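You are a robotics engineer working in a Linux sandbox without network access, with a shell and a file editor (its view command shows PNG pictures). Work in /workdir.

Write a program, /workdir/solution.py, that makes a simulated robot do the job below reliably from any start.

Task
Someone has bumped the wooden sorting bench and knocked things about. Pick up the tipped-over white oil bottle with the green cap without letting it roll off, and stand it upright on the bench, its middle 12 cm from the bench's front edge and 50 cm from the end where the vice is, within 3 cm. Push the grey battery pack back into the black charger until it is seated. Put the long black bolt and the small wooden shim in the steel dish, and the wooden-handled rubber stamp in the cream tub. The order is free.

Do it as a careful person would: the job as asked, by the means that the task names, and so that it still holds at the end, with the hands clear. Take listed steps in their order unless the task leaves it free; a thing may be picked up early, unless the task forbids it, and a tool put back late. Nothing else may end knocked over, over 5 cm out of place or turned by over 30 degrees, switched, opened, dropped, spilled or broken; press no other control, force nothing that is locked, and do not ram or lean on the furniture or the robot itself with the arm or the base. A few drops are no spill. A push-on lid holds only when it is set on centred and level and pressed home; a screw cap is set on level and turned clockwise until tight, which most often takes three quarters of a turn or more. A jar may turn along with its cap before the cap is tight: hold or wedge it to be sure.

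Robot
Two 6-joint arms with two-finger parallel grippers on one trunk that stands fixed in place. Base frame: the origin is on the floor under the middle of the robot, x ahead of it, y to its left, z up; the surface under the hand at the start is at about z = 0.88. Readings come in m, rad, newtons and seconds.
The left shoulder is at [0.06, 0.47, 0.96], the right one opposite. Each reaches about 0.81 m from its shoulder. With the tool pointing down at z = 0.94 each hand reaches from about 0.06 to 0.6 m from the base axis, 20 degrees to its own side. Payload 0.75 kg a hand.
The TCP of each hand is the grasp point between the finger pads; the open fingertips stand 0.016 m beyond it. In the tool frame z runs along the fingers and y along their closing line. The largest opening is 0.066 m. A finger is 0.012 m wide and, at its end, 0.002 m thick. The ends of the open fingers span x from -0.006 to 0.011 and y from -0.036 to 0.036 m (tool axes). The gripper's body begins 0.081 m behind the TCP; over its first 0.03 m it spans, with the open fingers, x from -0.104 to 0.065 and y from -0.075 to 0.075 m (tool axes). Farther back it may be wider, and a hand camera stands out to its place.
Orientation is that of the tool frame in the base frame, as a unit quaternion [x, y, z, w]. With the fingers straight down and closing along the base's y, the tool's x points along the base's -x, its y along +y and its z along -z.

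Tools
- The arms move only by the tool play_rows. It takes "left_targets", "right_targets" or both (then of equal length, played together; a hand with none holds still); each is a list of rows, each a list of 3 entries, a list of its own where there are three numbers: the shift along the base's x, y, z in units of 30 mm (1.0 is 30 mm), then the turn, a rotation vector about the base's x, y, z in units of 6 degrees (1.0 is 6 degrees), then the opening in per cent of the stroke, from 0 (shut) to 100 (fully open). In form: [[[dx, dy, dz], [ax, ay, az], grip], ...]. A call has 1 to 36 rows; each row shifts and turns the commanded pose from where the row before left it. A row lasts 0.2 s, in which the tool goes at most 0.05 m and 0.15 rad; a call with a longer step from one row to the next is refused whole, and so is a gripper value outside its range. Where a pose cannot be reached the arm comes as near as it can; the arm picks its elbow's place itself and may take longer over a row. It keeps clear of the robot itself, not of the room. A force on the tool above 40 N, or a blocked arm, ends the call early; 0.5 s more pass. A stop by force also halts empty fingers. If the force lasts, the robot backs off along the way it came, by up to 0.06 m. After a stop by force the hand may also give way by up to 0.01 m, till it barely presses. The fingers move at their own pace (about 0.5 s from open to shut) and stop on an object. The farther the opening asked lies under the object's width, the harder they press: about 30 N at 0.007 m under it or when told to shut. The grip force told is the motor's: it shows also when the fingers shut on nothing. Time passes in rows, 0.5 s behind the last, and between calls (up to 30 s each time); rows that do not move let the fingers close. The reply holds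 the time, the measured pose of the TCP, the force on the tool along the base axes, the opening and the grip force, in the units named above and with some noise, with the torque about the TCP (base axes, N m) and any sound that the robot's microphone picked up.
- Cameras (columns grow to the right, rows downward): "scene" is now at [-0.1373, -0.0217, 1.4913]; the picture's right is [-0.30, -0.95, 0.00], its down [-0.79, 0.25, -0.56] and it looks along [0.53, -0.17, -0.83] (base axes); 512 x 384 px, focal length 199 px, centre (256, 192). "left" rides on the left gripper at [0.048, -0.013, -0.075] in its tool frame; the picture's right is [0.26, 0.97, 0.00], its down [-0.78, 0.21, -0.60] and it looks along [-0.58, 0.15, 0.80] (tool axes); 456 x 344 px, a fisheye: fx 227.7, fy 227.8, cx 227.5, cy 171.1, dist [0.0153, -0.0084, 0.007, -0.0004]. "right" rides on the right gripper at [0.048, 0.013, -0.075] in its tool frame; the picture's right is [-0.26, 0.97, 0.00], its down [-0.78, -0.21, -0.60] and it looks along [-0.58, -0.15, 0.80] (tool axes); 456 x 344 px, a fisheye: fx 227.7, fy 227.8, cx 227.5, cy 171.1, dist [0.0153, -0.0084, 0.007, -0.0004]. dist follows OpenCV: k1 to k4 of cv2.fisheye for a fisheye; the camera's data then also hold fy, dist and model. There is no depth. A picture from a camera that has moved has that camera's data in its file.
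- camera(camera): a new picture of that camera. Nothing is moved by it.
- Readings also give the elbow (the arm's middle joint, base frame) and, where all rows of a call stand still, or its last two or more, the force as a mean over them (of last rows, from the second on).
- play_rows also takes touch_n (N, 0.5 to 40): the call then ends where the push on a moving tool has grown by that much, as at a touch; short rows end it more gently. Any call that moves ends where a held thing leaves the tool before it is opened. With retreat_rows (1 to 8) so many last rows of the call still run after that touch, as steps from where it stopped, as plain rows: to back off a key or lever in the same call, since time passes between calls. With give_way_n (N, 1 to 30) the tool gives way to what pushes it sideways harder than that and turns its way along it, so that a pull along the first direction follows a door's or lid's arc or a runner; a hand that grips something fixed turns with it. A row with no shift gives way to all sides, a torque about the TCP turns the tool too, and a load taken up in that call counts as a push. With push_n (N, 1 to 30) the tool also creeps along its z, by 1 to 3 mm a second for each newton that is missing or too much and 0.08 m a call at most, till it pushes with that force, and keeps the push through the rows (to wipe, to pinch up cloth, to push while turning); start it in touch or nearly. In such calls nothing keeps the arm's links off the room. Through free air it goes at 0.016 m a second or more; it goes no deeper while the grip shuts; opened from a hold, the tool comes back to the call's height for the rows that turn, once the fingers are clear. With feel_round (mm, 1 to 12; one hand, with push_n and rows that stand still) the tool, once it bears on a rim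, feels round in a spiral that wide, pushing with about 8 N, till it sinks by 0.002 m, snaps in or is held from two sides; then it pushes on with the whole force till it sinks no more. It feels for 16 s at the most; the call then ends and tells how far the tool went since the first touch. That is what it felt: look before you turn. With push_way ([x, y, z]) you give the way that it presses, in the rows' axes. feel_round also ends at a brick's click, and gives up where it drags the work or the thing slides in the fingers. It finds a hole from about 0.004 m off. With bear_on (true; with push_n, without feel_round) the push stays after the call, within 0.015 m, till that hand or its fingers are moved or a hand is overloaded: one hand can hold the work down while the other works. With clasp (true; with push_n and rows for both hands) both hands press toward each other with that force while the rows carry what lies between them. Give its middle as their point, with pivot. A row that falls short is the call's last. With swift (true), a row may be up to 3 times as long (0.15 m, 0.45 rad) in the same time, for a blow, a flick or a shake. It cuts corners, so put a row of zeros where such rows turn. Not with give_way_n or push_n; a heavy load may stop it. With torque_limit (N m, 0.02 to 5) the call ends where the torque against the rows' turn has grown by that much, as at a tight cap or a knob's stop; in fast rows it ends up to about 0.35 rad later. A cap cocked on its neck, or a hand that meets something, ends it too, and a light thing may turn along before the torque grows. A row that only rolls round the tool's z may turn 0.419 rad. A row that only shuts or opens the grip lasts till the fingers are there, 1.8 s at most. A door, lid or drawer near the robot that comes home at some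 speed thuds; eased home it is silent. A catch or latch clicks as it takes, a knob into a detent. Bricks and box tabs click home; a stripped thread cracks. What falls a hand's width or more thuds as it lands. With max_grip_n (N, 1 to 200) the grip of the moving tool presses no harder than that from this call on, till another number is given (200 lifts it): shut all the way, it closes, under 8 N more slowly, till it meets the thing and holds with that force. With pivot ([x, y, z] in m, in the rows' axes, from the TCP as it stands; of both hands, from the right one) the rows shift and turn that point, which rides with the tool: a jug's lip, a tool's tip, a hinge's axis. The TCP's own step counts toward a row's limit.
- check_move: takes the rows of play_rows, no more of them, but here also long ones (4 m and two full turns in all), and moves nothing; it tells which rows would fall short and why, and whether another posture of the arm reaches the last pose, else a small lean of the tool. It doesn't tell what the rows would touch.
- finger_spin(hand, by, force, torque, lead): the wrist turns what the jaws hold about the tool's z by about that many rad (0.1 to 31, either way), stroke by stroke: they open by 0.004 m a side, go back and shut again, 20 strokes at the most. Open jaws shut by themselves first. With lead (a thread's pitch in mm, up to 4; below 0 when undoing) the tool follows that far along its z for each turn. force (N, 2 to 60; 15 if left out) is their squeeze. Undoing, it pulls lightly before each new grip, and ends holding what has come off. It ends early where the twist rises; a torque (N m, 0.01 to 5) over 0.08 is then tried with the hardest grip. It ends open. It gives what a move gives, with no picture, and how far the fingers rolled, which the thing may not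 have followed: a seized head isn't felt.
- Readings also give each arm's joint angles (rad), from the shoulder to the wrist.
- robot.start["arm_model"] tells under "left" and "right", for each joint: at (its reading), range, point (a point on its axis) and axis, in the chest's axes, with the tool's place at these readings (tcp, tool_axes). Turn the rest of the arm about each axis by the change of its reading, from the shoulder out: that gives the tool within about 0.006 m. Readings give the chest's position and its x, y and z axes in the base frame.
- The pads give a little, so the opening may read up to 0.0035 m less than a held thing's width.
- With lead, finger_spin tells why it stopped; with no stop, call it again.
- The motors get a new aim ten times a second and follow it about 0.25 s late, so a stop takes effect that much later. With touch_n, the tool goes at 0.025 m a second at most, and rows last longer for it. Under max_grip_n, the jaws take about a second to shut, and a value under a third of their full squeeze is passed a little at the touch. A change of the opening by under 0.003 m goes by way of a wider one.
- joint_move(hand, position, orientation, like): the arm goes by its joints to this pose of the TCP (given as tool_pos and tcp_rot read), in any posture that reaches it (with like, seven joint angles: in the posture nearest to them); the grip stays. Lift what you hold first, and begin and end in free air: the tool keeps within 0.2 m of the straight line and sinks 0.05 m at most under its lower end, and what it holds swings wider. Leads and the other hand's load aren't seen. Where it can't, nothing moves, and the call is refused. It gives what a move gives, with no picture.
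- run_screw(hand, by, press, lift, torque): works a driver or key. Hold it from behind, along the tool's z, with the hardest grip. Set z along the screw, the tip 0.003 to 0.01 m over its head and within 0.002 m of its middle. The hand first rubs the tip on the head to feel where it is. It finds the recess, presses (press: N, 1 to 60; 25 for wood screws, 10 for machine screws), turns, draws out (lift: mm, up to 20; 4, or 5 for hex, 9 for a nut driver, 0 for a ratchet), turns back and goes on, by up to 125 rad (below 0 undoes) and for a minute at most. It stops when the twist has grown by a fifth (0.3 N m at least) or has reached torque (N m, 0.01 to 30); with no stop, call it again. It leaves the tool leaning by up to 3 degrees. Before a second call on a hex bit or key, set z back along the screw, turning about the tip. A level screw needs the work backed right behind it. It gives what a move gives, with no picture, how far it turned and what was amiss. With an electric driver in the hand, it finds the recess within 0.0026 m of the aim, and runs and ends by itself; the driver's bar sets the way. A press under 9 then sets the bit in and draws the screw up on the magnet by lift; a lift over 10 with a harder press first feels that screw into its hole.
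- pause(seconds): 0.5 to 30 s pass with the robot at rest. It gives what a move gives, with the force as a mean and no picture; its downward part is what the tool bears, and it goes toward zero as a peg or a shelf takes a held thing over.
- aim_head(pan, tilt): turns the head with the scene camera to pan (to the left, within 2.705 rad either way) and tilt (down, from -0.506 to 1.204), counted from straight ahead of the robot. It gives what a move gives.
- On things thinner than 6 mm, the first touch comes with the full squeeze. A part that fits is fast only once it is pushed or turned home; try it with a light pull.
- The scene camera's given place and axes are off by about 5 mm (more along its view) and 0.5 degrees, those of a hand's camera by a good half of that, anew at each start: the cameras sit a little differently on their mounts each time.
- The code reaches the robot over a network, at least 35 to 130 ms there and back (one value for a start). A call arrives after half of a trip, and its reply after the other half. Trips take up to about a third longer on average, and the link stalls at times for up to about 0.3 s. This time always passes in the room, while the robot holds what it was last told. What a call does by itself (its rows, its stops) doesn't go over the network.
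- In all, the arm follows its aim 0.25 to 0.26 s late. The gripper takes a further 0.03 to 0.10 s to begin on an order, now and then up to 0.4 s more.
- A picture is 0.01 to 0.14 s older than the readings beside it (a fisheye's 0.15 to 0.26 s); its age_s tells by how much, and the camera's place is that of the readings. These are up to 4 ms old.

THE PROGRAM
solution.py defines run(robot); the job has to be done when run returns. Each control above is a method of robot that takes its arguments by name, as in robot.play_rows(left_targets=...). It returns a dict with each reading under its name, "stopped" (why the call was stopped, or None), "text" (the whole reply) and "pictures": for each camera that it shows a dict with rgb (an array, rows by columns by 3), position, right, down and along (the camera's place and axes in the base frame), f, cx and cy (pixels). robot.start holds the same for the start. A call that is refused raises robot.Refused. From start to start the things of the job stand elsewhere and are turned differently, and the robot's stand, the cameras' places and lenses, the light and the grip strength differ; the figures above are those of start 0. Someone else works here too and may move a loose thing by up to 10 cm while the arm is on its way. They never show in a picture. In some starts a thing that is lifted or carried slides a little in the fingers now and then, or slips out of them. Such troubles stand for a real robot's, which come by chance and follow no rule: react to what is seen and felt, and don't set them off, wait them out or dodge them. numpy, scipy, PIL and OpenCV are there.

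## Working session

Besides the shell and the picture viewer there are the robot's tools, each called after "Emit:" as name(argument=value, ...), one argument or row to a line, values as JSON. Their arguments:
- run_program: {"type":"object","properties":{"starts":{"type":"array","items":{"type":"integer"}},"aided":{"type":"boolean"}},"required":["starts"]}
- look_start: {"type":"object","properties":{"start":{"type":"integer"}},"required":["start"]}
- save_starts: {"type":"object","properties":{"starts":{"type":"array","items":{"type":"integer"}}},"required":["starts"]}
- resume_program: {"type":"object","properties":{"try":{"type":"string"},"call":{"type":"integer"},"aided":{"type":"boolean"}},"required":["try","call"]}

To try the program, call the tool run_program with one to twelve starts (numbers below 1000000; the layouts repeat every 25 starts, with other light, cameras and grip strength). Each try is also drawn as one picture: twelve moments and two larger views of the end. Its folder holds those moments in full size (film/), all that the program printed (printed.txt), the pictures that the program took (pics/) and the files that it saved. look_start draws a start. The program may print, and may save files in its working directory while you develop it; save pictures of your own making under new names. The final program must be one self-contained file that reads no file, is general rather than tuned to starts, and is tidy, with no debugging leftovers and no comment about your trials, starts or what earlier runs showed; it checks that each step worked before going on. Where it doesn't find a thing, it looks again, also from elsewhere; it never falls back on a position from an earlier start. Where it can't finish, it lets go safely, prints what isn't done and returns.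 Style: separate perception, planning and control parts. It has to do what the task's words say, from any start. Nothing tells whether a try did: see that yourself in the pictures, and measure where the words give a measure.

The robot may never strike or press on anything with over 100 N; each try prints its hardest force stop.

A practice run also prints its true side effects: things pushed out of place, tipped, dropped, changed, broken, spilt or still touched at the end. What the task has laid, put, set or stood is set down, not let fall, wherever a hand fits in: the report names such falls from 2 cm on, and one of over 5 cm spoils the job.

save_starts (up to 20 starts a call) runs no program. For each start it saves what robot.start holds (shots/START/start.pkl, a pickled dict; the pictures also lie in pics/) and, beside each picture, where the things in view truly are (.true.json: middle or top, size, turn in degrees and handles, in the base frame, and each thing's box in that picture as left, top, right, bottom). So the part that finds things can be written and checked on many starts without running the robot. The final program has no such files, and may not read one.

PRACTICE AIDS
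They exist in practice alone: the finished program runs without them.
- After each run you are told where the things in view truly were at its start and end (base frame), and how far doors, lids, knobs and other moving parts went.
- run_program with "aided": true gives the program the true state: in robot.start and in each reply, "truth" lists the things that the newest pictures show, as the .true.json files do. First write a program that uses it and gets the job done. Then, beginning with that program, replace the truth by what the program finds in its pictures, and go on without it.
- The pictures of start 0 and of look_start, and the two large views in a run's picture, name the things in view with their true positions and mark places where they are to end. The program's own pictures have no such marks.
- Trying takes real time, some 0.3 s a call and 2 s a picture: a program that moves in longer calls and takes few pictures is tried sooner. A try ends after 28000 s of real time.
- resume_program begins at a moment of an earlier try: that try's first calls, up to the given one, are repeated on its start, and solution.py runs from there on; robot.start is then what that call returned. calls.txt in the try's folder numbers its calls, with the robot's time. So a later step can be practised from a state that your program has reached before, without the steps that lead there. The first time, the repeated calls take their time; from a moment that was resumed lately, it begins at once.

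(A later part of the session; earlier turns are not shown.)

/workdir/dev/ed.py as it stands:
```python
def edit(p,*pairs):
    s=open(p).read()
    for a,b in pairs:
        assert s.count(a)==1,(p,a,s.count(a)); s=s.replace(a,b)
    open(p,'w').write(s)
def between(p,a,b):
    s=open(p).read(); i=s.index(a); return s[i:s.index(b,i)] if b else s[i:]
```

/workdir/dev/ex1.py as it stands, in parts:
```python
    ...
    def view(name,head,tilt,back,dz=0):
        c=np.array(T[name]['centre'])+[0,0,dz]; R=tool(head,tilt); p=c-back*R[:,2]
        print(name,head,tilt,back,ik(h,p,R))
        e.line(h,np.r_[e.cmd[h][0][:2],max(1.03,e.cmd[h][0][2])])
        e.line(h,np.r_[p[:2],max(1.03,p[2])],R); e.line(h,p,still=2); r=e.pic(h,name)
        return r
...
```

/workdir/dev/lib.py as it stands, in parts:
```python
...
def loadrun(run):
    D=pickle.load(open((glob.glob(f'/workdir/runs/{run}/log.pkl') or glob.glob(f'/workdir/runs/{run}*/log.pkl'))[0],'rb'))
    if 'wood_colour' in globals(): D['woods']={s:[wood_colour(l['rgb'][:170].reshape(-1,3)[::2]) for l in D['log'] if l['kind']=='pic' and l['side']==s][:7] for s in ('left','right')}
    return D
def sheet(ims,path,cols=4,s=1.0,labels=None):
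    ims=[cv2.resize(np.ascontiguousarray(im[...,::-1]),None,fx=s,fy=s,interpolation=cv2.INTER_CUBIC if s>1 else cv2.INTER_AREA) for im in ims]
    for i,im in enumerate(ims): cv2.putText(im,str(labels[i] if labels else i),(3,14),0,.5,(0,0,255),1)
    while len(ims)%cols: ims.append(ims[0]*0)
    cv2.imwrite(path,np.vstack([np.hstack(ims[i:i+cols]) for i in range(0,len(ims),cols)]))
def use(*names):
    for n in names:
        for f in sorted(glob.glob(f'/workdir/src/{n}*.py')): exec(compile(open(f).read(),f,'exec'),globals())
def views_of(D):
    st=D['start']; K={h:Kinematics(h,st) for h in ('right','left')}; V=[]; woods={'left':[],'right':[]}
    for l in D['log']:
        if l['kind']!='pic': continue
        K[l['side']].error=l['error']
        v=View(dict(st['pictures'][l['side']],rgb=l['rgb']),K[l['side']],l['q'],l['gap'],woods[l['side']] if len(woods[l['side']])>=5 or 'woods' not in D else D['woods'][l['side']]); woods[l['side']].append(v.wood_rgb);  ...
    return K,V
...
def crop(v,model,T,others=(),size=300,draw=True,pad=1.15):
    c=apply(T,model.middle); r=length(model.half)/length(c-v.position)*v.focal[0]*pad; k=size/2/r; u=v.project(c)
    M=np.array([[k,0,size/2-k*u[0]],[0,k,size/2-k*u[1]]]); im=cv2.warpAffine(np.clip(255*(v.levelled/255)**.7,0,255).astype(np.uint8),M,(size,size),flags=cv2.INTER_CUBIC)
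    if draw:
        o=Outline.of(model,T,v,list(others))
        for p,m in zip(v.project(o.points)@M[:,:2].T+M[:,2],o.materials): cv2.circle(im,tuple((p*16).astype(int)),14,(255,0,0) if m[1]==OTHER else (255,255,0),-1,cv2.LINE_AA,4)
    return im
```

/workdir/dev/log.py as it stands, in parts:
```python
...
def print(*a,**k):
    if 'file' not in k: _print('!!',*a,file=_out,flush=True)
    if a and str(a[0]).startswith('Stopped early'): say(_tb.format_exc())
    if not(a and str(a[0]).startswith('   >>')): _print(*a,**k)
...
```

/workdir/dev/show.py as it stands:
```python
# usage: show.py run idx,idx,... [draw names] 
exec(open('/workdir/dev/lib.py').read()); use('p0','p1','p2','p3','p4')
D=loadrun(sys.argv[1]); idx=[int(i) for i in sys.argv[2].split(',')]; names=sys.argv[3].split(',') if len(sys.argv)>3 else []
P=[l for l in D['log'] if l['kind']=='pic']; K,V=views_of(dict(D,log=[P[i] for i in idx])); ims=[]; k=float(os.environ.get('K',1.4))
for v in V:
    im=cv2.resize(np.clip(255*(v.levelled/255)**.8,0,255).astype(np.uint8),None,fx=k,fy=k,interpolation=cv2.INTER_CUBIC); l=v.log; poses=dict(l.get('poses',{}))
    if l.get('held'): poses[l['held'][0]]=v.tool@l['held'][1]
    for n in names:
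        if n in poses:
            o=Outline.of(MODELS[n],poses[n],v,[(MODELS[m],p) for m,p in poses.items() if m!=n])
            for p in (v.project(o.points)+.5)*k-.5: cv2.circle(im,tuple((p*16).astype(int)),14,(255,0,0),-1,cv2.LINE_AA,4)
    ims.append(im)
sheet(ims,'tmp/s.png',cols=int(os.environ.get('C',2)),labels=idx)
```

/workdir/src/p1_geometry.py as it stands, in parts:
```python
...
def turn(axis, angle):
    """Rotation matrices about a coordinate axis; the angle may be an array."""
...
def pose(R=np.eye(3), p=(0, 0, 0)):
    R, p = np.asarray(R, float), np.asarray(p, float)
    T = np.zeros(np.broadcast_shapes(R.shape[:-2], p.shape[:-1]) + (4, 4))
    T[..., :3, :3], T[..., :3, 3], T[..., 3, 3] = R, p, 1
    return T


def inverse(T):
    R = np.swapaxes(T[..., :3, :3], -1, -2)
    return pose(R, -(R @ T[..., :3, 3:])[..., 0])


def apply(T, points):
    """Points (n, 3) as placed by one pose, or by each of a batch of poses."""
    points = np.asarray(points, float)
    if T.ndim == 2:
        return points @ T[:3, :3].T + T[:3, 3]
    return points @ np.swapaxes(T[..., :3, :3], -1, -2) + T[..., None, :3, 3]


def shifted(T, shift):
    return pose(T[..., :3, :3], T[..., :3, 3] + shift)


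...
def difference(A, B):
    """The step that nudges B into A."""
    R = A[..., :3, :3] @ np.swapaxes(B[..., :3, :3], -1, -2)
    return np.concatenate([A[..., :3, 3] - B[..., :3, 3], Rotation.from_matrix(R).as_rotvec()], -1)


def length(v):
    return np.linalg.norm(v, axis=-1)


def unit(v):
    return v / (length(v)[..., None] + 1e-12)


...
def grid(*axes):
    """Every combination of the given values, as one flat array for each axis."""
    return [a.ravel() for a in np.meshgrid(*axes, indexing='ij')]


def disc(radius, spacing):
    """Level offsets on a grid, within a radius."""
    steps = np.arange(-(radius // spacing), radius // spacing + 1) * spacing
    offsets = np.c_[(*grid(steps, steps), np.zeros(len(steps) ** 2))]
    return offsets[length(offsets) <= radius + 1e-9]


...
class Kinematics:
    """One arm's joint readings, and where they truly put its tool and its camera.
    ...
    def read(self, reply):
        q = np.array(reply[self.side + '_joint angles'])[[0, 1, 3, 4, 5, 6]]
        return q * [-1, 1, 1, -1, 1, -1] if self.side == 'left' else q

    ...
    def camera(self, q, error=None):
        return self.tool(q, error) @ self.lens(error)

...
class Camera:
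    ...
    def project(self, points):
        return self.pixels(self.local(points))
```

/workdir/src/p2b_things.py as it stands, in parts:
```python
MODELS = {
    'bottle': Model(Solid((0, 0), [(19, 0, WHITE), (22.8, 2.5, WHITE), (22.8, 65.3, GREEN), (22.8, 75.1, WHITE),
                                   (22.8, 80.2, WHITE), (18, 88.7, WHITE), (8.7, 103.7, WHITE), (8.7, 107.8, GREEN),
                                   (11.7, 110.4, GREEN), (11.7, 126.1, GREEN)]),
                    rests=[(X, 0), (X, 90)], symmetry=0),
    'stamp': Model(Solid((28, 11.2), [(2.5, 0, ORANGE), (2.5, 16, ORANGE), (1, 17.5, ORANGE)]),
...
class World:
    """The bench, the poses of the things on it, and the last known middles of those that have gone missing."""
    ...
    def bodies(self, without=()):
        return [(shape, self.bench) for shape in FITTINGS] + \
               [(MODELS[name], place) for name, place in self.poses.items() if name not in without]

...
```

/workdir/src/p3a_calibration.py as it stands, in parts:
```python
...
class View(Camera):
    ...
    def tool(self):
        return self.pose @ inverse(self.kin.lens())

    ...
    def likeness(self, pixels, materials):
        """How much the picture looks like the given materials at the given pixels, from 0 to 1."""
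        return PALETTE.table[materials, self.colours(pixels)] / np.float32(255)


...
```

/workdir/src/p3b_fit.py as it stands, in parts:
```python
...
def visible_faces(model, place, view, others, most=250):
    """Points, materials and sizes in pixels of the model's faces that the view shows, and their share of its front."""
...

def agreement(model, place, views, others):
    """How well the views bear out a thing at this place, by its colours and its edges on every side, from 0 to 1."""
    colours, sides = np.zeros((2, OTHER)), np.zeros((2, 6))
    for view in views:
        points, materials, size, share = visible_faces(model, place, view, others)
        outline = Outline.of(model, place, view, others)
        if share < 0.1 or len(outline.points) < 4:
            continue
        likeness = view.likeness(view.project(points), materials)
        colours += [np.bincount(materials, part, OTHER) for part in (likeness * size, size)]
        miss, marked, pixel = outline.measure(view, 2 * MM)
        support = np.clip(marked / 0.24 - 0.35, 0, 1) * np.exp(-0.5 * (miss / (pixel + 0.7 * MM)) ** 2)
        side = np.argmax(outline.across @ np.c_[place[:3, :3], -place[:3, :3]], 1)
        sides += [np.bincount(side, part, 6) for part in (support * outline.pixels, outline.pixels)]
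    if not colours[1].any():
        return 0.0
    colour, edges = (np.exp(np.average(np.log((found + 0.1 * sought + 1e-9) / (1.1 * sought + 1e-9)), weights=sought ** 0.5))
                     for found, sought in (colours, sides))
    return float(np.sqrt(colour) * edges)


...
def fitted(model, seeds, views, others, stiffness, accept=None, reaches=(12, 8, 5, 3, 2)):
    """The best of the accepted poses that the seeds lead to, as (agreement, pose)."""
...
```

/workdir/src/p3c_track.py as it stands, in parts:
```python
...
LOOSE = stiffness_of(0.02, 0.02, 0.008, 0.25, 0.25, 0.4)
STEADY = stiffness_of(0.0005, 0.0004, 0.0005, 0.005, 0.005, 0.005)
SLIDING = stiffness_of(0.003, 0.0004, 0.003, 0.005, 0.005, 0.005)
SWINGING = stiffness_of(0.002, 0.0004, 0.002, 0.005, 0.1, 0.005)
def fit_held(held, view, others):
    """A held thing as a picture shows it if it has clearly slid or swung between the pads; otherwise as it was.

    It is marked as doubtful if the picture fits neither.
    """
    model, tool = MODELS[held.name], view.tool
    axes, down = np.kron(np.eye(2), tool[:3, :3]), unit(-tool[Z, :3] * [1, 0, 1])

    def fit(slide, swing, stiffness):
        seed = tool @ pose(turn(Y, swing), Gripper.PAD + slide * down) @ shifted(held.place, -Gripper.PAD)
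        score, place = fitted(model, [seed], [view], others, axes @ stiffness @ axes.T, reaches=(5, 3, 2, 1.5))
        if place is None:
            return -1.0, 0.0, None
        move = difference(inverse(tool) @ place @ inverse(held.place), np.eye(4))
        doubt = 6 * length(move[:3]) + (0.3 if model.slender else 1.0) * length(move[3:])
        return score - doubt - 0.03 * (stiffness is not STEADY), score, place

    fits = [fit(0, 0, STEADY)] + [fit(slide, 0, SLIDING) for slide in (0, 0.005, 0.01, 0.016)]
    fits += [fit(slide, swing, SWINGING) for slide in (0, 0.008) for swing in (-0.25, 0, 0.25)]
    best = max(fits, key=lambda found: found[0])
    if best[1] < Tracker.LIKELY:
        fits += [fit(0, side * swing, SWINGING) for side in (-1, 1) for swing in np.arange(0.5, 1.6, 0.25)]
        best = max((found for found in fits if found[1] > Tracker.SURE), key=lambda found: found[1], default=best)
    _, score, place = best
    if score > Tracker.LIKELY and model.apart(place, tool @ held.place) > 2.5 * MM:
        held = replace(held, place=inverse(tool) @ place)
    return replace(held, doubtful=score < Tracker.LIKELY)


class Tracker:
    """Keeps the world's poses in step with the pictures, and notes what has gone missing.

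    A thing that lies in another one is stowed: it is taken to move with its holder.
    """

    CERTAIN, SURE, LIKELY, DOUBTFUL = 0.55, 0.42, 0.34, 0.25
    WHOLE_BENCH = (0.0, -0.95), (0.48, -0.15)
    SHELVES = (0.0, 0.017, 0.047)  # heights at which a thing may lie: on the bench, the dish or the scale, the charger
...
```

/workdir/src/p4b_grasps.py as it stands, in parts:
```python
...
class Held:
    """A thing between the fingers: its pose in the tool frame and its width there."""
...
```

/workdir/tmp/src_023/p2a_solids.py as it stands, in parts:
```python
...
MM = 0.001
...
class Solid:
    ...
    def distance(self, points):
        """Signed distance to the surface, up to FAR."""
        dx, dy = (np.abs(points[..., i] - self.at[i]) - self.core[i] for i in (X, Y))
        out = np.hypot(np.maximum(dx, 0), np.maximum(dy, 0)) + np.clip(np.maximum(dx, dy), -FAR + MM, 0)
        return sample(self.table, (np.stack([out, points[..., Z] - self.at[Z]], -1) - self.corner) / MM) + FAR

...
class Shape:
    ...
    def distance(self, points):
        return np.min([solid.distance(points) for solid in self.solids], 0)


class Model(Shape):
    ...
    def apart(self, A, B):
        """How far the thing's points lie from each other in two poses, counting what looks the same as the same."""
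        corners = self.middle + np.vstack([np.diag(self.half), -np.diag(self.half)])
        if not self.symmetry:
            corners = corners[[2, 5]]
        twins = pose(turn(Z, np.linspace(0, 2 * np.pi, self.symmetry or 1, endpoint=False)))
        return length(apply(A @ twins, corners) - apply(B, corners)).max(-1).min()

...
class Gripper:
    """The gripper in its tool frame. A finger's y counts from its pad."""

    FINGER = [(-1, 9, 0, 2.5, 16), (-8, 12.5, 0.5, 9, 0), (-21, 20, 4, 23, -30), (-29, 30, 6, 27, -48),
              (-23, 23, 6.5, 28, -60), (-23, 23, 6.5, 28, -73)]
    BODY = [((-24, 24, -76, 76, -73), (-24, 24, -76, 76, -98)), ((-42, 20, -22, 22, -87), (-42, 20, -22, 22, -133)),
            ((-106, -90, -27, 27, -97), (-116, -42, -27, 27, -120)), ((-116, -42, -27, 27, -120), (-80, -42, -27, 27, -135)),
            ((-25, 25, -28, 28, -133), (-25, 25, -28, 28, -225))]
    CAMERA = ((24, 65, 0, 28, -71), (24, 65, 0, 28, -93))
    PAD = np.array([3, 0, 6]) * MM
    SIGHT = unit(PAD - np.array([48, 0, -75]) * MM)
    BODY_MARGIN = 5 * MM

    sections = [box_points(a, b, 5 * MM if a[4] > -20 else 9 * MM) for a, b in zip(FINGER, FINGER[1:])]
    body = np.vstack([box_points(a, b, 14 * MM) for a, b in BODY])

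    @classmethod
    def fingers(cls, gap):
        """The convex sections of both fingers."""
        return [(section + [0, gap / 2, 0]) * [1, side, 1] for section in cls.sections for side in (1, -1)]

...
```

```bash
cd /workdir; python3 - <<'EOF'
exec(open('dev/ed.py').read())
edit('src/p3c_track.py',("seed = tool @ pose(turn(Y, swing), Gripper.PAD + slide * down) @","seed = tool @ pose(turn(Y, swing), Gripper.PAD + slide) @"),
("[fit(slide, 0, SLIDING) for slide in (0, 0.005, 0.01, 0.016)]","[fit(slide * down, 0, SLIDING) for slide in (0, 0.005, 0.01, 0.016)]"),
("[fit(slide, swing, SWINGING) for slide in (0, 0.008)","[fit(slide * down, swing, SWINGING) for slide in (0, 0.008)"),
("""np.arange(0.5, 1.6, 0.25)]
""","""np.arange(0.5, 1.6, 0.25)]
        fits += [fit(slide, 0, SWINGING) for slide in disc(0.033, 0.008)[:, [X, Z, Y]] if slide[Z] >= 0]
"""))
EOF
cat > dev/t_held3.py <<'EOF'
exec(open('/workdir/dev/lib.py').read()); use('p0','p1','p2','p3','p4')
TN=dict(battery='spare battery pack',charger='battery charger',bottle='silicone oil bottle',stamp='rubber stamp',shim='wooden shim',bolt='roller bolt')
for run in sorted(sum([glob.glob(f'runs/{r}*/log.pkl') for r in sys.argv[1:]],[])):
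    D=loadrun(run.split('/')[1]); P=[l for l in D['log'] if l['kind']=='pic']; s=run[5:17]
    for i,l in enumerate(P):
        if not l['held0'] or l['held0'][0] not in TN: continue
        K,(v,)=views_of(dict(D,log=[l])); v.pose=v.kin.camera(v.q); h=Held(*l['held0']); W=World(D['bench']); W.poses=l['poses']; t0=time.time()
        r=fit_held(h,v,W.bodies()); m=MODELS[h.name]; sc=agreement(m,v.tool@r.place,[v],W.bodies())
        t=[t for t in l['truth'] if t['name']==TN[h.name]]; err=t and ((apply(v.tool@r.place,m.middle)-t[0]['centre'])*1e3).round()
        if r.doubtful or m.apart(r.place,h.place)>4e-3 or sc<.42: s+='\n    #%d %s %.2f moved %.0f err %s %s (%.1fs)'%(i,h.name,sc,m.apart(r.place,h.place)*1e3,err,'DOUBT'*r.doubtful,time.time()-t0)
    print(s,flush=True)
EOF
python3 dev/t_held3.py 024 023 022
```

```text
022_start129
    #78 battery 0.41 moved 0 err [-0. -3. -0.]  (0.3s)
022_start135
    #47 stamp 0.68 moved 7 err [ 2. -1. -3.]  (0.3s)
    #109 battery 0.30 moved 0 err [ 0.  2. -2.]  (0.4s)
    #110 battery 0.32 moved 0 err [-0.  3. -2.]  (0.4s)
    #118 battery 0.45 moved 10 err [-1.  3.  1.]  (1.7s)
    #119 battery 0.26 moved 0 err [ 3.  1. -1.] DOUBT (1.8s)
    #120 battery 0.45 moved 10 err [2. 2. 1.]  (1.5s)
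    #121 battery 0.27 moved 0 err [ 2.  1. -0.] DOUBT (1.4s)
    #122 battery 0.28 moved 0 err [ 3.  1. -1.]  (0.3s)
    #123 battery 0.27 moved 0 err [ 2.  1. -1.] DOUBT (1.5s)
    #124 battery 0.27 moved 0 err [ 3.  1. -1.] DOUBT (1.6s)
    #125 battery 0.24 moved 0 err [ 2.  1. -1.] DOUBT (1.7s)
    #126 battery 0.25 moved 0 err [ 3.  1. -1.] DOUBT (1.4s)
    #127 battery 0.24 moved 0 err [ 3.  1. -1.] DOUBT (1.6s)
    #128 battery 0.61 moved 31 err [ 0.  3. -0.]  (1.4s)
    #129 battery 0.53 moved 32 err [-1.  3. -1.]  (1.4s)
    #130 battery 0.53 moved 32 err [-0.  3. -1.]  (1.5s)
    #131 battery 0.12 moved 0 err [ 11.  -0. -16.] DOUBT (1.5s)
    #132 battery 0.12 moved 0 err [ 11.  -0. -16.] DOUBT (1.4s)
022_start154
    #26 bolt 0.85 moved 11 err [ 2. -4. -4.]  (0.1s)
    #37 shim 0.39 moved 3 err [ 3. -4. -1.]  (0.3s)
    #55 bottle 0.68 moved 5 err [ 1. -3.  1.]  (0.4s)
    #77 battery 0.39 moved 0 err [-1. -4. -0.]  (0.5s)
    #78 battery 0.36 moved 0 err [-0. -4. -1.]  (0.6s)
    #79 battery 0.37 moved 0 err [-1. -4. -1.]  (0.5s)
    #80 battery 0.36 moved 0 err [-1. -3. -1.]  (0.4s)
    #81 battery 0.39 moved 0 err [-1. -4. -0.]  (0.4s)
    #82 battery 0.39 moved 0 err [-1. -5. -1.]  (0.5s)
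    #87 battery 0.72 moved 4 err [ 0. -4.  1.]  (0.4s)
022_start160
    #57 bottle 0.39 moved 0 err [-2.  1.  0.]  (0.3s)
    #86 battery 0.41 moved 0 err [-0.  2.  0.]  (0.5s)
    #87 battery 0.40 moved 0 err [-0.  3. -0.]  (0.5s)
022_start54/
    #26 bolt 0.89 moved 10 err [ 3. -4. -4.]  (0.2s)
    #27 bolt 0.93 moved 11 err [-0. -7. -6.]  (0.3s)
    #55 bottle 0.67 moved 8 err [ 1. -4.  2.]  (0.5s)
    #77 battery 0.54 moved 11 err [-1. -4. -0.]  (0.5s)
    #79 battery 0.52 moved 4 err [-1. -4.  1.]  (0.6s)
    #90 battery 0.39 moved 0 err [ 0. -5. -1.]  (0.3s)
    #91 battery 0.36 moved 0 err [ 1. -6. -1.]  (0.3s)
    #92 battery 0.38 moved 0 err [ 1. -5. -1.]  (0.3s)
023_start200
    #66 bottle 0.71 moved 8 err [-4. -1. -2.]  (0.4s)
023_start201
    #70 battery 0.40 moved 0 err [-1.  0. -1.]  (0.4s)
    #71 battery 0.39 moved 0 err [-1. -0. -1.]  (0.4s)
023_start202
    #58 stamp 0.40 moved 0 err [-2.  2. -3.]  (0.3s)
    #73 battery 0.53 moved 6 err [-3.  3.  0.]  (0.4s)
    #86 bottle 0.54 moved 4 err [-2.  1. -0.]  (0.2s)
023_start203
    #26 bolt 0.70 moved 11 err [ 3. -4. -5.]  (0.1s)
023_start205
    #27 shim 0.74 moved 4 err [ 2.  2. -1.]  (0.2s)
023_start206
023_start207
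    #80 bottle 0.37 moved 0 err [ 0. -4.  0.]  (0.3s)
    #81 bottle 0.29 moved 0 err [ 0. -3.  1.]  (0.2s)
023_start208
    #67 bottle 0.27 moved 0 err [-2. -2.  1.] DOUBT (1.1s)
023_start210
024_start209
024_start211
    #26 bolt 0.78 moved 8 err [-0.  0. -8.]  (0.2s)
    #37 shim 0.19 moved 0 err [-2.  1.  1.] DOUBT (1.3s)
    #58 battery 0.67 moved 4 err [ 0.  3. -0.]  (0.3s)
024_start212
    #27 bolt 0.73 moved 7 err [-1.  4. -6.]  (0.1s)
    #38 shim 0.78 moved 9 err [-2.  1.  0.]  (0.2s)
    #48 stamp 0.50 moved 8 err [-1.  5. -1.]  (0.2s)
024_start213
    #46 stamp 0.36 moved 0 err [-7. -6. -2.]  (0.2s)
    #47 stamp 0.37 moved 0 err [-1. -7.  0.]  (0.2s)
    #48 stamp 0.35 moved 0 err [-1. -7.  0.]  (0.3s)
    #49 stamp 0.37 moved 0 err [-0. -8.  1.]  (0.2s)
    #60 battery 0.32 moved 0 err [-5. -7.  3.]  (0.3s)
    #61 battery 0.30 moved 0 err [-4. -7.  2.]  (0.3s)
    #62 battery 0.30 moved 0 err [-4. -7.  3.]  (0.3s)
024_start214
024_start215
024_start229
    #56 stamp 0.69 moved 9 err [ 1. -3.  0.]  (0.3s)
    #89 bottle 0.06 moved 0 err [ 2. -1. 35.] DOUBT (1.4s)
    #90 bottle 0.06 moved 0 err [ 1.  1. 32.] DOUBT (1.2s)
    #100 bottle 0.37 moved 0 err [ 2. -5.  1.]  (0.3s)
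    #101 bottle 0.40 moved 0 err [ 1. -3.  1.]  (0.3s)
024_start235
    #49 stamp 0.36 moved 4 err [-5.  0. -4.]  (0.2s)
    #57 bottle 0.36 moved 0 err [-1. -0.  1.]  (0.2s)
    #79 battery 0.40 moved 0 err [ 0.  3. -2.]  (0.3s)
    #80 battery 0.38 moved 0 err [-1.  2. -1.]  (0.3s)
```

```bash
cd /workdir; python3 - <<'EOF'
exec(open('dev/ed.py').read())
edit('src/p2a_solids.py',("""    PAD = np.array([3, 0, 6]) * MM
""","""    PAD = np.array([3, 0, 6]) * MM
    BETWEEN = np.c_[(*grid(np.arange(-6.0, 13, 3), [0], np.arange(-20, 17, 3)),)] * MM
"""))
edit('src/p3c_track.py',("""    def fit(slide, swing, stiffness):
""","""    def pinched(place):
        return model.distance(apply(inverse(place) @ tool, Gripper.BETWEEN)).min() < 0

    def fit(slide, swing, stiffness):
"""),
("axes @ stiffness @ axes.T, reaches=(5, 3, 2, 1.5))","axes @ stiffness @ axes.T, pinched, (5, 3, 2, 1.5))"),
("""        fits += [fit(slide, 0, SWINGING) for slide in disc(0.033, 0.008)[:, [X, Z, Y]] if slide[Z] >= 0]
""","""        fits += [fit(slide, 0, SWINGING) for slide in disc(0.044, 0.008)[:, [X, Z, Y]] if slide[Z] >= 0]
"""))
EOF
sed -n 1,45p src/p3c_track.py; python3 dev/t_held3.py 024_start229 024_start211 024_start212 022_start54 023_start203 022_start154
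```

```text
def stiffness_of(*spreads):
    """For refine: how far a thing may be expected to lie from a pose, along x, y and z and about them."""
    return np.diag(1 / np.array(spreads) ** 2)


UNTURNED = stiffness_of(0.02, 0.02, 1e-4, 1e-3, 1e-3, 0.01)
LOOSE = stiffness_of(0.02, 0.02, 0.008, 0.25, 0.25, 0.4)
STEADY = stiffness_of(0.0005, 0.0004, 0.0005, 0.005, 0.005, 0.005)
SLIDING = stiffness_of(0.003, 0.0004, 0.003, 0.005, 0.005, 0.005)
SWINGING = stiffness_of(0.002, 0.0004, 0.002, 0.005, 0.1, 0.005)


def fit_held(held, view, others):
    """A held thing as a picture shows it if it has clearly slid or swung between the pads; otherwise as it was.

    It is marked as doubtful if the picture fits neither.
    """
    model, tool = MODELS[held.name], view.tool
    axes, down = np.kron(np.eye(2), tool[:3, :3]), unit(-tool[Z, :3] * [1, 0, 1])

    def pinched(place):
        return model.distance(apply(inverse(place) @ tool, Gripper.BETWEEN)).min() < 0

    def fit(slide, swing, stiffness):
        seed = tool @ pose(turn(Y, swing), Gripper.PAD + slide) @ shifted(held.place, -Gripper.PAD)
        score, place = fitted(model, [seed], [view], others, axes @ stiffness @ axes.T, pinched, (5, 3, 2, 1.5))
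        if place is None:
            return -1.0, 0.0, None
        move = difference(inverse(tool) @ place @ inverse(held.place), np.eye(4))
        doubt = 6 * length(move[:3]) + (0.3 if model.slender else 1.0) * length(move[3:])
        return score - doubt - 0.03 * (stiffness is not STEADY), score, place

    fits = [fit(0, 0, STEADY)] + [fit(slide * down, 0, SLIDING) for slide in (0, 0.005, 0.01, 0.016)]
    fits += [fit(slide * down, swing, SWINGING) for slide in (0, 0.008) for swing in (-0.25, 0, 0.25)]
    best = max(fits, key=lambda found: found[0])
    if best[1] < Tracker.LIKELY:
        fits += [fit(0, side * swing, SWINGING) for side in (-1, 1) for swing in np.arange(0.5, 1.6, 0.25)]
        fits += [fit(slide, 0, SWINGING) for slide in disc(0.044, 0.008)[:, [X, Z, Y]] if slide[Z] >= 0]
        best = max((found for found in fits if found[1] > Tracker.SURE), key=lambda found: found[1], default=best)
    _, score, place = best
    if score > Tracker.LIKELY and model.apart(place, tool @ held.place) > 2.5 * MM:
        held = replace(held, place=inverse(tool) @ place)
    return replace(held, doubtful=score < Tracker.LIKELY)


022_start154
    #26 bolt 0.85 moved 11 err [ 2. -4. -4.]  (0.1s)
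    #37 shim 0.39 moved 3 err [ 3. -4. -1.]  (0.2s)
    #55 bottle 0.68 moved 5 err [ 1. -3.  1.]  (0.2s)
    #77 battery 0.39 moved 0 err [-1. -4. -0.]  (0.4s)
    #78 battery 0.36 moved 0 err [-0. -4. -1.]  (0.4s)
    #79 battery 0.37 moved 0 err [-1. -4. -1.]  (0.3s)
    #80 battery 0.36 moved 0 err [-1. -3. -1.]  (0.3s)
    #81 battery 0.39 moved 0 err [-1. -4. -0.]  (0.3s)
    #82 battery 0.39 moved 0 err [-1. -5. -1.]  (0.4s)
    #87 battery 0.72 moved 4 err [ 0. -4.  1.]  (0.3s)
022_start54/
    #26 bolt 0.89 moved 10 err [ 3. -4. -4.]  (0.2s)
    #27 bolt 0.93 moved 11 err [-0. -7. -6.]  (0.2s)
    #55 bottle 0.67 moved 8 err [ 1. -4.  2.]  (0.3s)
    #77 battery 0.54 moved 11 err [-1. -4. -0.]  (0.3s)
    #79 battery 0.52 moved 4 err [-1. -4.  1.]  (0.4s)
    #90 battery 0.39 moved 0 err [ 0. -5. -1.]  (0.4s)
    #91 battery 0.36 moved 0 err [ 1. -6. -1.]  (0.4s)
    #92 battery 0.38 moved 0 err [ 1. -5. -1.]  (0.4s)
023_start203
    #26 bolt 0.70 moved 11 err [ 3. -4. -5.]  (0.2s)
024_start211
    #26 bolt 0.78 moved 8 err [-0.  0. -8.]  (0.2s)
    #37 shim 0.19 moved 0 err [-2.  1.  1.] DOUBT (2.3s)
    #58 battery 0.67 moved 4 err [ 0.  3. -0.]  (0.4s)
024_start212
    #27 bolt 0.73 moved 7 err [-1.  4. -6.]  (0.3s)
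    #38 shim 0.78 moved 9 err [-2.  1.  0.]  (0.4s)
    #48 stamp 0.50 moved 8 err [-1.  5. -1.]  (0.4s)
024_start229
    #56 stamp 0.69 moved 9 err [ 1. -3.  0.]  (0.3s)
    #89 bottle 0.06 moved 0 err [ 2. -1. 35.] DOUBT (2.5s)
    #90 bottle 0.06 moved 0 err [ 1.  1. 32.] DOUBT (2.5s)
    #100 bottle 0.37 moved 0 err [ 2. -5.  1.]  (0.4s)
    #101 bottle 0.40 moved 0 err [ 1. -3.  1.]  (0.4s)
```

```bash
cd /workdir; cat > dev/t_held4.py <<'EOF'
exec(open('/workdir/dev/lib.py').read()); use('p0','p1','p2','p3','p4')
TN=dict(battery='spare battery pack',charger='battery charger',bottle='silicone oil bottle',stamp='rubber stamp',shim='wooden shim',bolt='roller bolt')
ims=[]
for a in sys.argv[1:]:
    run,i=a.split(':'); D=loadrun(run); l=[l for l in D['log'] if l['kind']=='pic'][int(i)]
    K,(v,)=views_of(dict(D,log=[l])); h=Held(*l['held0']); W=World(D['bench']); W.poses=l['poses']; m=MODELS[h.name]
    r=fit_held(h,v,W.bodies()); t=[t for t in l['truth'] if t['name']==TN[h.name]][0]
    print(a,'was',apply(h.place,m.middle)*1e3,h.place[:3,2],'%.2f'%agreement(m,v.tool@h.place,[v],W.bodies()),'now',apply(r.place,m.middle)*1e3,r.place[:3,2],'%.2f'%agreement(m,v.tool@r.place,[v],W.bodies()),'true',apply(inverse(v.tool),t['centre'])*1e3,'tilt',t['tilt'],np.degrees(np.arccos([(v.tool@p)[2,2] for p in (h.place,r.place)])),'down',-v.tool[2,:3])
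    ims+=[crop(v,m,v.tool@h.place),crop(v,m,v.tool@r.place)]
sheet(ims,'tmp/s.png',cols=4)
EOF
python3 dev/t_held4.py 022_start54:26 022_start54:27 024_start211:26 023_start203:26 024_start212:27 024_start229:89 024_start211:37 023_start208:67
```

```text
022_start54:26 was [-10.29   0.    14.7 ] [-0.97 -0.    0.23] 0.61 now [-8.43  0.34 18.66] [-0.91 -0.    0.42] 0.89 true [-12.32  -3.28  15.56] tilt 86 [ 93.67 105.49] down [0.17 0.   0.99]
022_start54:27 was [-8.01  0.42 17.85] [-0.9  -0.    0.43] 0.90 now [-4.93  0.67 21.01] [-0.79 -0.    0.61] 0.93 true [-14.03   2.32  16.77] tilt 99 [ 93.38 105.31] down [ 0.38 -0.01  0.93]
024_start211:26 was [-5.51 -0.    8.79] [-0.89  0.   -0.45] 0.60 now [-8.41 -0.1  15.5 ] [-0.89  0.   -0.46] 0.78 true [-4.96  0.63  9.3 ] tilt 86 [93.64 92.59] down [-0.5   0.    0.86]
023_start203:26 was [-13.03   0.     6.16] [-0.93  0.   -0.37] 0.48 now [-14.21  -0.05   9.68] [-0.99  0.   -0.14] 0.70 true [-14.76  -3.67   4.32] tilt 87 [ 94.16 107.86] down [-0.43 -0.01  0.9 ]
024_start212:27 was [-4.53  0.    8.47] [-0.89 -0.   -0.45] 0.67 now [-6.19 -0.17 14.67] [-0.91  0.   -0.42] 0.72 true [-4.56  2.68  9.4 ] tilt 73 [106.9  108.74] down [-0.69 -0.    0.72]
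024_start229:89 was [9.18 0.05 0.53] [ 0.72 -0.   -0.69] 0.06 now [9.18 0.05 0.53] [ 0.72 -0.   -0.69] 0.06 true [-15.93  -0.45  25.85] tilt 22 [0.68 0.68] down [-0.72 -0.01  0.69]
024_start211:37 was [-0.02  0.03  8.57] [ 0.5   0.   -0.87] 0.19 now [-0.02  0.03  8.57] [ 0.5   0.   -0.87] 0.19 true [-0.71  1.92  9.27] tilt 14 [13.63 13.63] down [-0.69 -0.    0.72]
023_start208:67 was [-2.28  0.   -2.43] [-0.71  0.   -0.71] 0.27 now [-2.28  0.   -2.43] [-0.71  0.   -0.71] 0.27 true [-2.16 -2.2  -0.81] tilt 1 [0.07 0.07] down [ 0.71 -0.    0.7 ]
```

View /workdir/tmp/s.png

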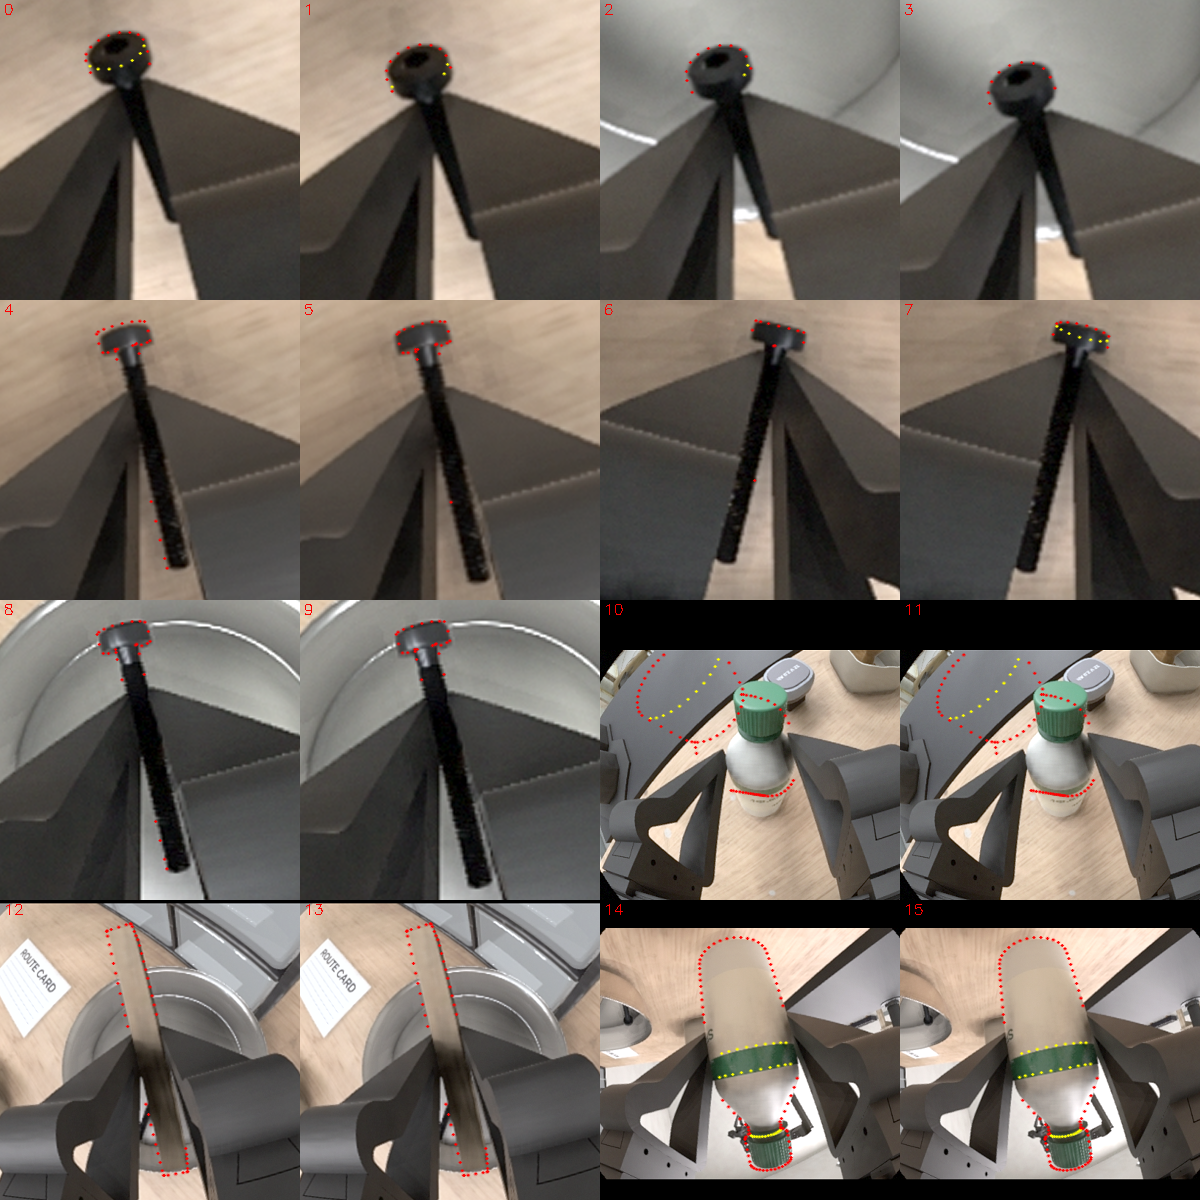

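```bash
cd /workdir; python3 - <<'EOF'
s=open('src/p3c_track.py').read(); i=s.index('def fit_held'); j=s.index('class Tracker')
new='''def fit_held(held, view, others):
    """A held thing as a picture shows it if it has clearly slid or swung between the pads; otherwise as it was.

    It is marked as doubtful if the picture fits neither. Of a thin thing too little shows to tell a small slide.
    """
    model, tool = MODELS[held.name], view.tool
    axes, down = np.kron(np.eye(2), tool[:3, :3]), unit(-tool[Z, :3] * [1, 0, 1])

    def moved(slide, swing):
        return tool @ pose(turn(Y, swing), Gripper.PAD + slide) @ shifted(held.place, -Gripper.PAD)

    def pinched(place):
        return model.distance(apply(inverse(place) @ tool, Gripper.BETWEEN)).min() < 0

    def fit(seed, stiffness):
        score, place = fitted(model, [seed], [view], others, axes @ stiffness @ axes.T, pinched, (5, 3, 2, 1.5))
        if place is None:
            return -1.0, 0.0, None
        move = difference(inverse(tool) @ place @ inverse(held.place), np.eye(4))
        doubt = 6 * length(move[:3]) + (0.3 if model.slender else 1.0) * length(move[3:])
        return score - doubt - 0.03 * (stiffness is not STEADY), score, place

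    fits = [fit(tool @ held.place, STEADY)]
    if held.width > 8 * MM or fits[0][1] < Tracker.SURE:
        fits += [fit(moved(slide * down, 0), SLIDING) for slide in (0, 0.005, 0.01, 0.016)]
        fits += [fit(moved(slide * down, swing), SWINGING) for slide in (0, 0.008) for swing in (-0.25, 0, 0.25)]
    best = max(fits, key=lambda found: found[0])
    if best[1] < Tracker.LIKELY:
        seeds = [moved(slide, swing) for slide in disc(0.044, 0.008)[:, [X, Z, Y]] if slide[Z] >= 0
                 for swing in np.arange(-1.5, 1.6, 0.25)]
        seeds = sorted(filter(pinched, seeds), key=lambda seed: -resemblance(model, seed, view))
        fits += [fit(seed, SWINGING) for seed in seeds[:20]]
        best = max((found for found in fits if found[1] > Tracker.SURE), key=lambda found: found[1], default=best)
    _, score, place = best
    if score > Tracker.LIKELY and model.apart(place, tool @ held.place) > 2.5 * MM:
        held = replace(held, place=inverse(tool) @ place)
    return replace(held, doubtful=score < Tracker.LIKELY)


'''
open('src/p3c_track.py','w').write(s[:i]+new+s[j:])
exec(open('dev/ed.py').read())
edit('src/p3b_fit.py',("def agreement(",'''def resemblance(model, place, view):
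    """How many pixels have the colours that a thing would give them at this place, less those that have not."""
    points, materials, size, _ = visible_faces(model, place, view, [], 80)
    return (view.likeness(view.project(points), materials) - 0.35) @ size


def agreement('''))
EOF
python3 dev/t_held3.py 024_start229 024_start211 024_start212 022_start54 023_start203 023_start208 022_start135
```

```text
022_start135
    #47 stamp 0.68 moved 7 err [ 2. -1. -3.]  (0.3s)
    #109 battery 0.30 moved 0 err [ 0.  2. -2.]  (0.4s)
    #110 battery 0.32 moved 0 err [-0.  3. -2.]  (0.4s)
    #118 battery 0.45 moved 10 err [-1.  3.  1.]  (2.3s)
    #119 battery 0.26 moved 0 err [ 3.  1. -1.] DOUBT (2.3s)
    #120 battery 0.45 moved 10 err [2. 2. 1.]  (1.8s)
    #121 battery 0.27 moved 0 err [ 2.  1. -0.] DOUBT (1.8s)
    #122 battery 0.28 moved 0 err [ 3.  1. -1.]  (0.4s)
    #123 battery 0.27 moved 0 err [ 2.  1. -1.] DOUBT (1.4s)
    #124 battery 0.27 moved 0 err [ 3.  1. -1.] DOUBT (1.6s)
    #125 battery 0.24 moved 0 err [ 2.  1. -1.] DOUBT (1.9s)
    #126 battery 0.25 moved 0 err [ 3.  1. -1.] DOUBT (2.0s)
    #127 battery 0.24 moved 0 err [ 3.  1. -1.] DOUBT (1.8s)
    #128 battery 0.61 moved 31 err [ 1.  3. -1.]  (1.4s)
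    #129 battery 0.57 moved 30 err [ 1.  2. -1.]  (1.5s)
    #130 battery 0.53 moved 32 err [-0.  3. -1.]  (1.4s)
    #131 battery 0.47 moved 45 err [ 4.  2. -1.]  (1.9s)
    #132 battery 0.12 moved 0 err [ 11.  -0. -16.] DOUBT (1.9s)
022_start54/
    #55 bottle 0.67 moved 8 err [ 1. -4.  2.]  (0.4s)
    #77 battery 0.54 moved 11 err [-1. -4. -0.]  (0.4s)
    #79 battery 0.52 moved 4 err [-1. -4.  1.]  (0.4s)
    #90 battery 0.39 moved 0 err [ 0. -5. -1.]  (0.4s)
    #91 battery 0.36 moved 0 err [ 1. -6. -1.]  (0.4s)
    #92 battery 0.38 moved 0 err [ 1. -5. -1.]  (0.3s)
023_start203
023_start208
    #67 bottle 0.27 moved 0 err [-2. -2.  1.] DOUBT (1.7s)
024_start211
    #37 shim 0.19 moved 0 err [-2.  1.  1.] DOUBT (1.6s)
    #58 battery 0.67 moved 4 err [ 0.  3. -0.]  (0.4s)
024_start212
    #38 shim 0.78 moved 9 err [-2.  1.  0.]  (0.3s)
    #48 stamp 0.50 moved 8 err [-1.  5. -1.]  (0.3s)
024_start229
    #56 stamp 0.69 moved 9 err [ 1. -3.  0.]  (0.4s)
    #89 bottle 0.06 moved 0 err [ 2. -1. 35.] DOUBT (1.8s)
    #90 bottle 0.06 moved 0 err [ 1.  1. 32.] DOUBT (1.9s)
    #100 bottle 0.37 moved 0 err [ 2. -5.  1.]  (0.4s)
    #101 bottle 0.40 moved 0 err [ 1. -3.  1.]  (0.4s)
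```

```bash
cd /workdir; cat > tmp/t.py <<'EOF'
exec(open('/workdir/dev/lib.py').read()); use('p0','p1','p2','p3','p4')
D=loadrun('024_start229'); l=[l for l in D['log'] if l['kind']=='pic'][89]
K,(v,)=views_of(dict(D,log=[l])); h=Held(*l['held0']); m=MODELS['bottle']; tool=v.tool
t=[t for t in l['truth'] if t['name']=='silicone oil bottle'][0]; print(t)
R=[]
for sw in np.arange(-1,1.01,.1):
    T=tool@pose(turn(Y,sw))@h.place; T=shifted(T,np.array(t['centre'])-apply(T,m.middle))
    sc,p=fitted(m,[T],[v],[],LOOSE,None,(8,5,3,2,1.5)); R.append((sc,sw,p))
    print('%.1f'%sw,'res %.0f'%resemblance(m,T,v),'agree %.2f fit %.2f'%(agreement(m,T,[v],[]),sc),'pinch %.1f'%(1e3*m.distance(apply(inverse(T)@tool,Gripper.BETWEEN)).min()),(inverse(tool)@p)[:3,2],apply(inverse(tool)@p,m.middle)*1e3)
EOF
python3 tmp/t.py
```

```text
{'name': 'silicone oil bottle', 'centre': [0.349, -0.152, 0.943], 'size': [0.046, 0.046, 0.123], 'yaw': 104.0, 'tilt': 22, 'foot_top_z': [0.877, 1.009]}
-1.0 res -798 agree 0.06 fit 0.13 pinch -10.9 [0.98 0.1  0.19] [-20.89  -0.66  21.03]
-0.9 res -607 agree 0.08 fit 0.12 pinch -11.7 [0.99 0.06 0.11] [-21.09   1.55  23.23]
-0.8 res -785 agree 0.08 fit 0.12 pinch -12.6 [1.   0.04 0.07] [-20.39   0.08  22.49]
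-0.7 res 139 agree 0.08 fit 0.14 pinch -13.7 [ 0.99  0.15 -0.02] [-21.06  -1.66  26.46]
-0.6 res -517 agree 0.08 fit 0.18 pinch -14.7 [ 0.93  0.04 -0.38] [-20.04  -1.01  24.14]
-0.5 res 335 agree 0.11 fit 0.19 pinch -15.9 [ 0.92  0.06 -0.38] [-20.14  -1.22  24.26]
-0.4 res 307 agree 0.11 fit 0.17 pinch -17.0 [ 0.93 -0.19 -0.32] [-19.69   3.56  22.85]
-0.3 res 768 agree 0.13 fit 0.19 pinch -17.9 [ 0.9   0.03 -0.44] [-16.4    2.25  20.98]
-0.2 res 967 agree 0.15 fit 0.22 pinch -19.1 [ 0.85 -0.03 -0.52] [-18.34   3.03  25.72]
-0.1 res 605 agree 0.17 fit 0.20 pinch -20.0 [ 0.78 -0.03 -0.63] [-13.51   2.7   23.05]
-0.0 res -343 agree 0.13 fit 0.16 pinch -21.0 [ 0.67  0.03 -0.74] [-12.44  -4.03  29.33]
0.1 res -1236 agree 0.10 fit 0.19 pinch -20.3 [ 0.62  0.01 -0.78] [-11.44   1.24  26.15]
0.2 res -1511 agree 0.07 fit 0.15 pinch -19.5 [ 0.41  0.15 -0.9 ] [-12.08  -1.17  30.75]
0.3 res -1286 agree 0.08 fit 0.14 pinch -18.3 [ 0.41  0.15 -0.9 ] [-11.92  -0.94  30.5 ]
0.4 res -1197 agree 0.08 fit 0.11 pinch -17.3 [ 0.55  0.23 -0.8 ] [-16.27  -9.71  21.61]
0.5 res -1599 agree 0.08 fit 0.12 pinch -16.2 [ 0.12 -0.05 -0.99] [-8.52  0.64 30.36]
0.6 res -1210 agree 0.09 fit 0.10 pinch -15.1 [ 0.11  0.06 -0.99] [-11.9   -4.32  29.69]
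0.7 res -1201 agree 0.09 fit 0.14 pinch -14.0 [-0.11  0.01 -0.99] [-11.23   0.74  31.35]
0.8 res -1691 agree 0.10 fit 0.13 pinch -12.9 [ 0.03  0.12 -0.99] [-16.46  -6.1   26.65]
0.9 res -1130 agree 0.08 fit 0.11 pinch -12.0 [-0.09  0.02 -1.  ] [-13.74  -4.62  27.13]
1.0 res -1173 agree 0.07 fit 0.11 pinch -11.1 [-0.21 -0.04 -0.98] [-9.06  0.15 21.83]
```

```bash
cd /workdir; K=1.3 C=3 python3 dev/show.py 024_start235 84,85,86,87,105,106 "loaded charger"; cat > tmp/t.py <<'EOF'
exec(open('/workdir/dev/lib.py').read()); use('p0','p1','p2','p3','p4')
D=loadrun('024_start235'); K={h:Kinematics(h,D['start']) for h in ('right','left')}
for l in D['log']:
    if l['kind']=='pic':
        K[l['side']].error=l['error']; last=l
        if 240<l['call']<252: print('pic',l['call'],[(t['centre'],t['tilt'],t['yaw']) for t in l['truth'] if t['name']=='battery charger'],'loaded charger' in l['poses'] and (apply(l['poses']['loaded charger'],MODELS['charger'].middle).round(3).tolist(),np.degrees(np.arccos(l['poses']['loaded charger'][2,2]))))
    elif 240<l['call']<250:
        k=K[l['side']]; C=last['poses']['loaded charger']; print(l['call'],l['k'],'want',apply(inverse(C)@k.tool(l['path'][-1]),Gripper.PAD)*1e3,'got',apply(inverse(C)@k.tool(l['q']),Gripper.PAD)*1e3,'q2 %.2f'%l['q'][2],l['reply']['right_wrist_force'],l['reply']['right_finger_gap'],'\n',(inverse(C)@k.tool(l['q']))[:3,:3].T.ravel(), 'fingers to model %.1f'%(1e3*MODELS['loaded charger'].distance(apply(inverse(C)@k.tool(l['q']),np.vstack(Gripper.fingers(.066)))).min()))
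EOF
python3 tmp/t.py
```

```text
241 {} want [ 22.98  23.15 118.71] got [ 21.95  22.06 117.88] q2 0.79 [24.5, 4.9, 8.4] 0.0633 
 [-0.02  0.94 -0.34  1.    0.01 -0.04 -0.03 -0.34 -0.94] fingers to model 35.3
pic 242 [([0.684, -0.303, 0.916], 19, 68.0)] ([0.684, -0.3, 0.916], np.float64(19.091953251497646))
243 {} want [ 1.31 20.01 67.98] got [ 8.62 20.23 83.99] q2 0.96 [-16.9, -3.7, -0.5] 0.0656 
 [-0.01  0.93 -0.36  1.    0.01  0.02  0.02 -0.36 -0.93] fingers to model 1.3
pic 244 [([0.685, -0.303, 0.916], 19, 68.0)] ([0.686, -0.301, 0.916], np.float64(19.088087359512404))
245 {'contact': False} want [ 0.98 20.01 67.04] got [10.39 19.19 83.22] q2 0.94 [4.7, 2.1, 17.0] 0.0654 
 [ 0.    0.93 -0.37  1.    0.01  0.02  0.02 -0.37 -0.93] fingers to model -0.5
246 {'contact': False} want [ 0.68 20.48 67.18] got [ 8.61 19.38 82.35] q2 0.99 [-12.7, -1.5, 19.6] 0.065 
 [-0.01  0.92 -0.38  1.    0.02  0.03  0.03 -0.38 -0.92] fingers to model -0.4
247 {'contact': False} want [ 0.98 20.01 67.04] got [ 8.61 18.58 83.95] q2 0.95 [11.2, 3.8, 29.2] 0.065 
 [-0.    0.93 -0.37  1.    0.01  0.02  0.02 -0.37 -0.93] fingers to model 1.1
248 {'contact': False} want [ 0.98 20.01 67.04] got [ 9.15 19.45 82.65] q2 0.95 [-1.0, 0.2, 2.6] 0.0658 
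 [-0.    0.93 -0.36  1.    0.01  0.02  0.02 -0.36 -0.93] fingers to model -0.3
249 {} want [ -8.75  46.38 130.91] got [ -3.85  43.93 145.63] q2 0.90 [22.4, 4.1, 8.3] 0.0656 
 [-0.26  0.93 -0.25  0.96  0.26 -0.05  0.02 -0.26 -0.97] fingers to model 60.0
pic 250 [([0.694, -0.293, 0.911], 6, 70.0)] False
```

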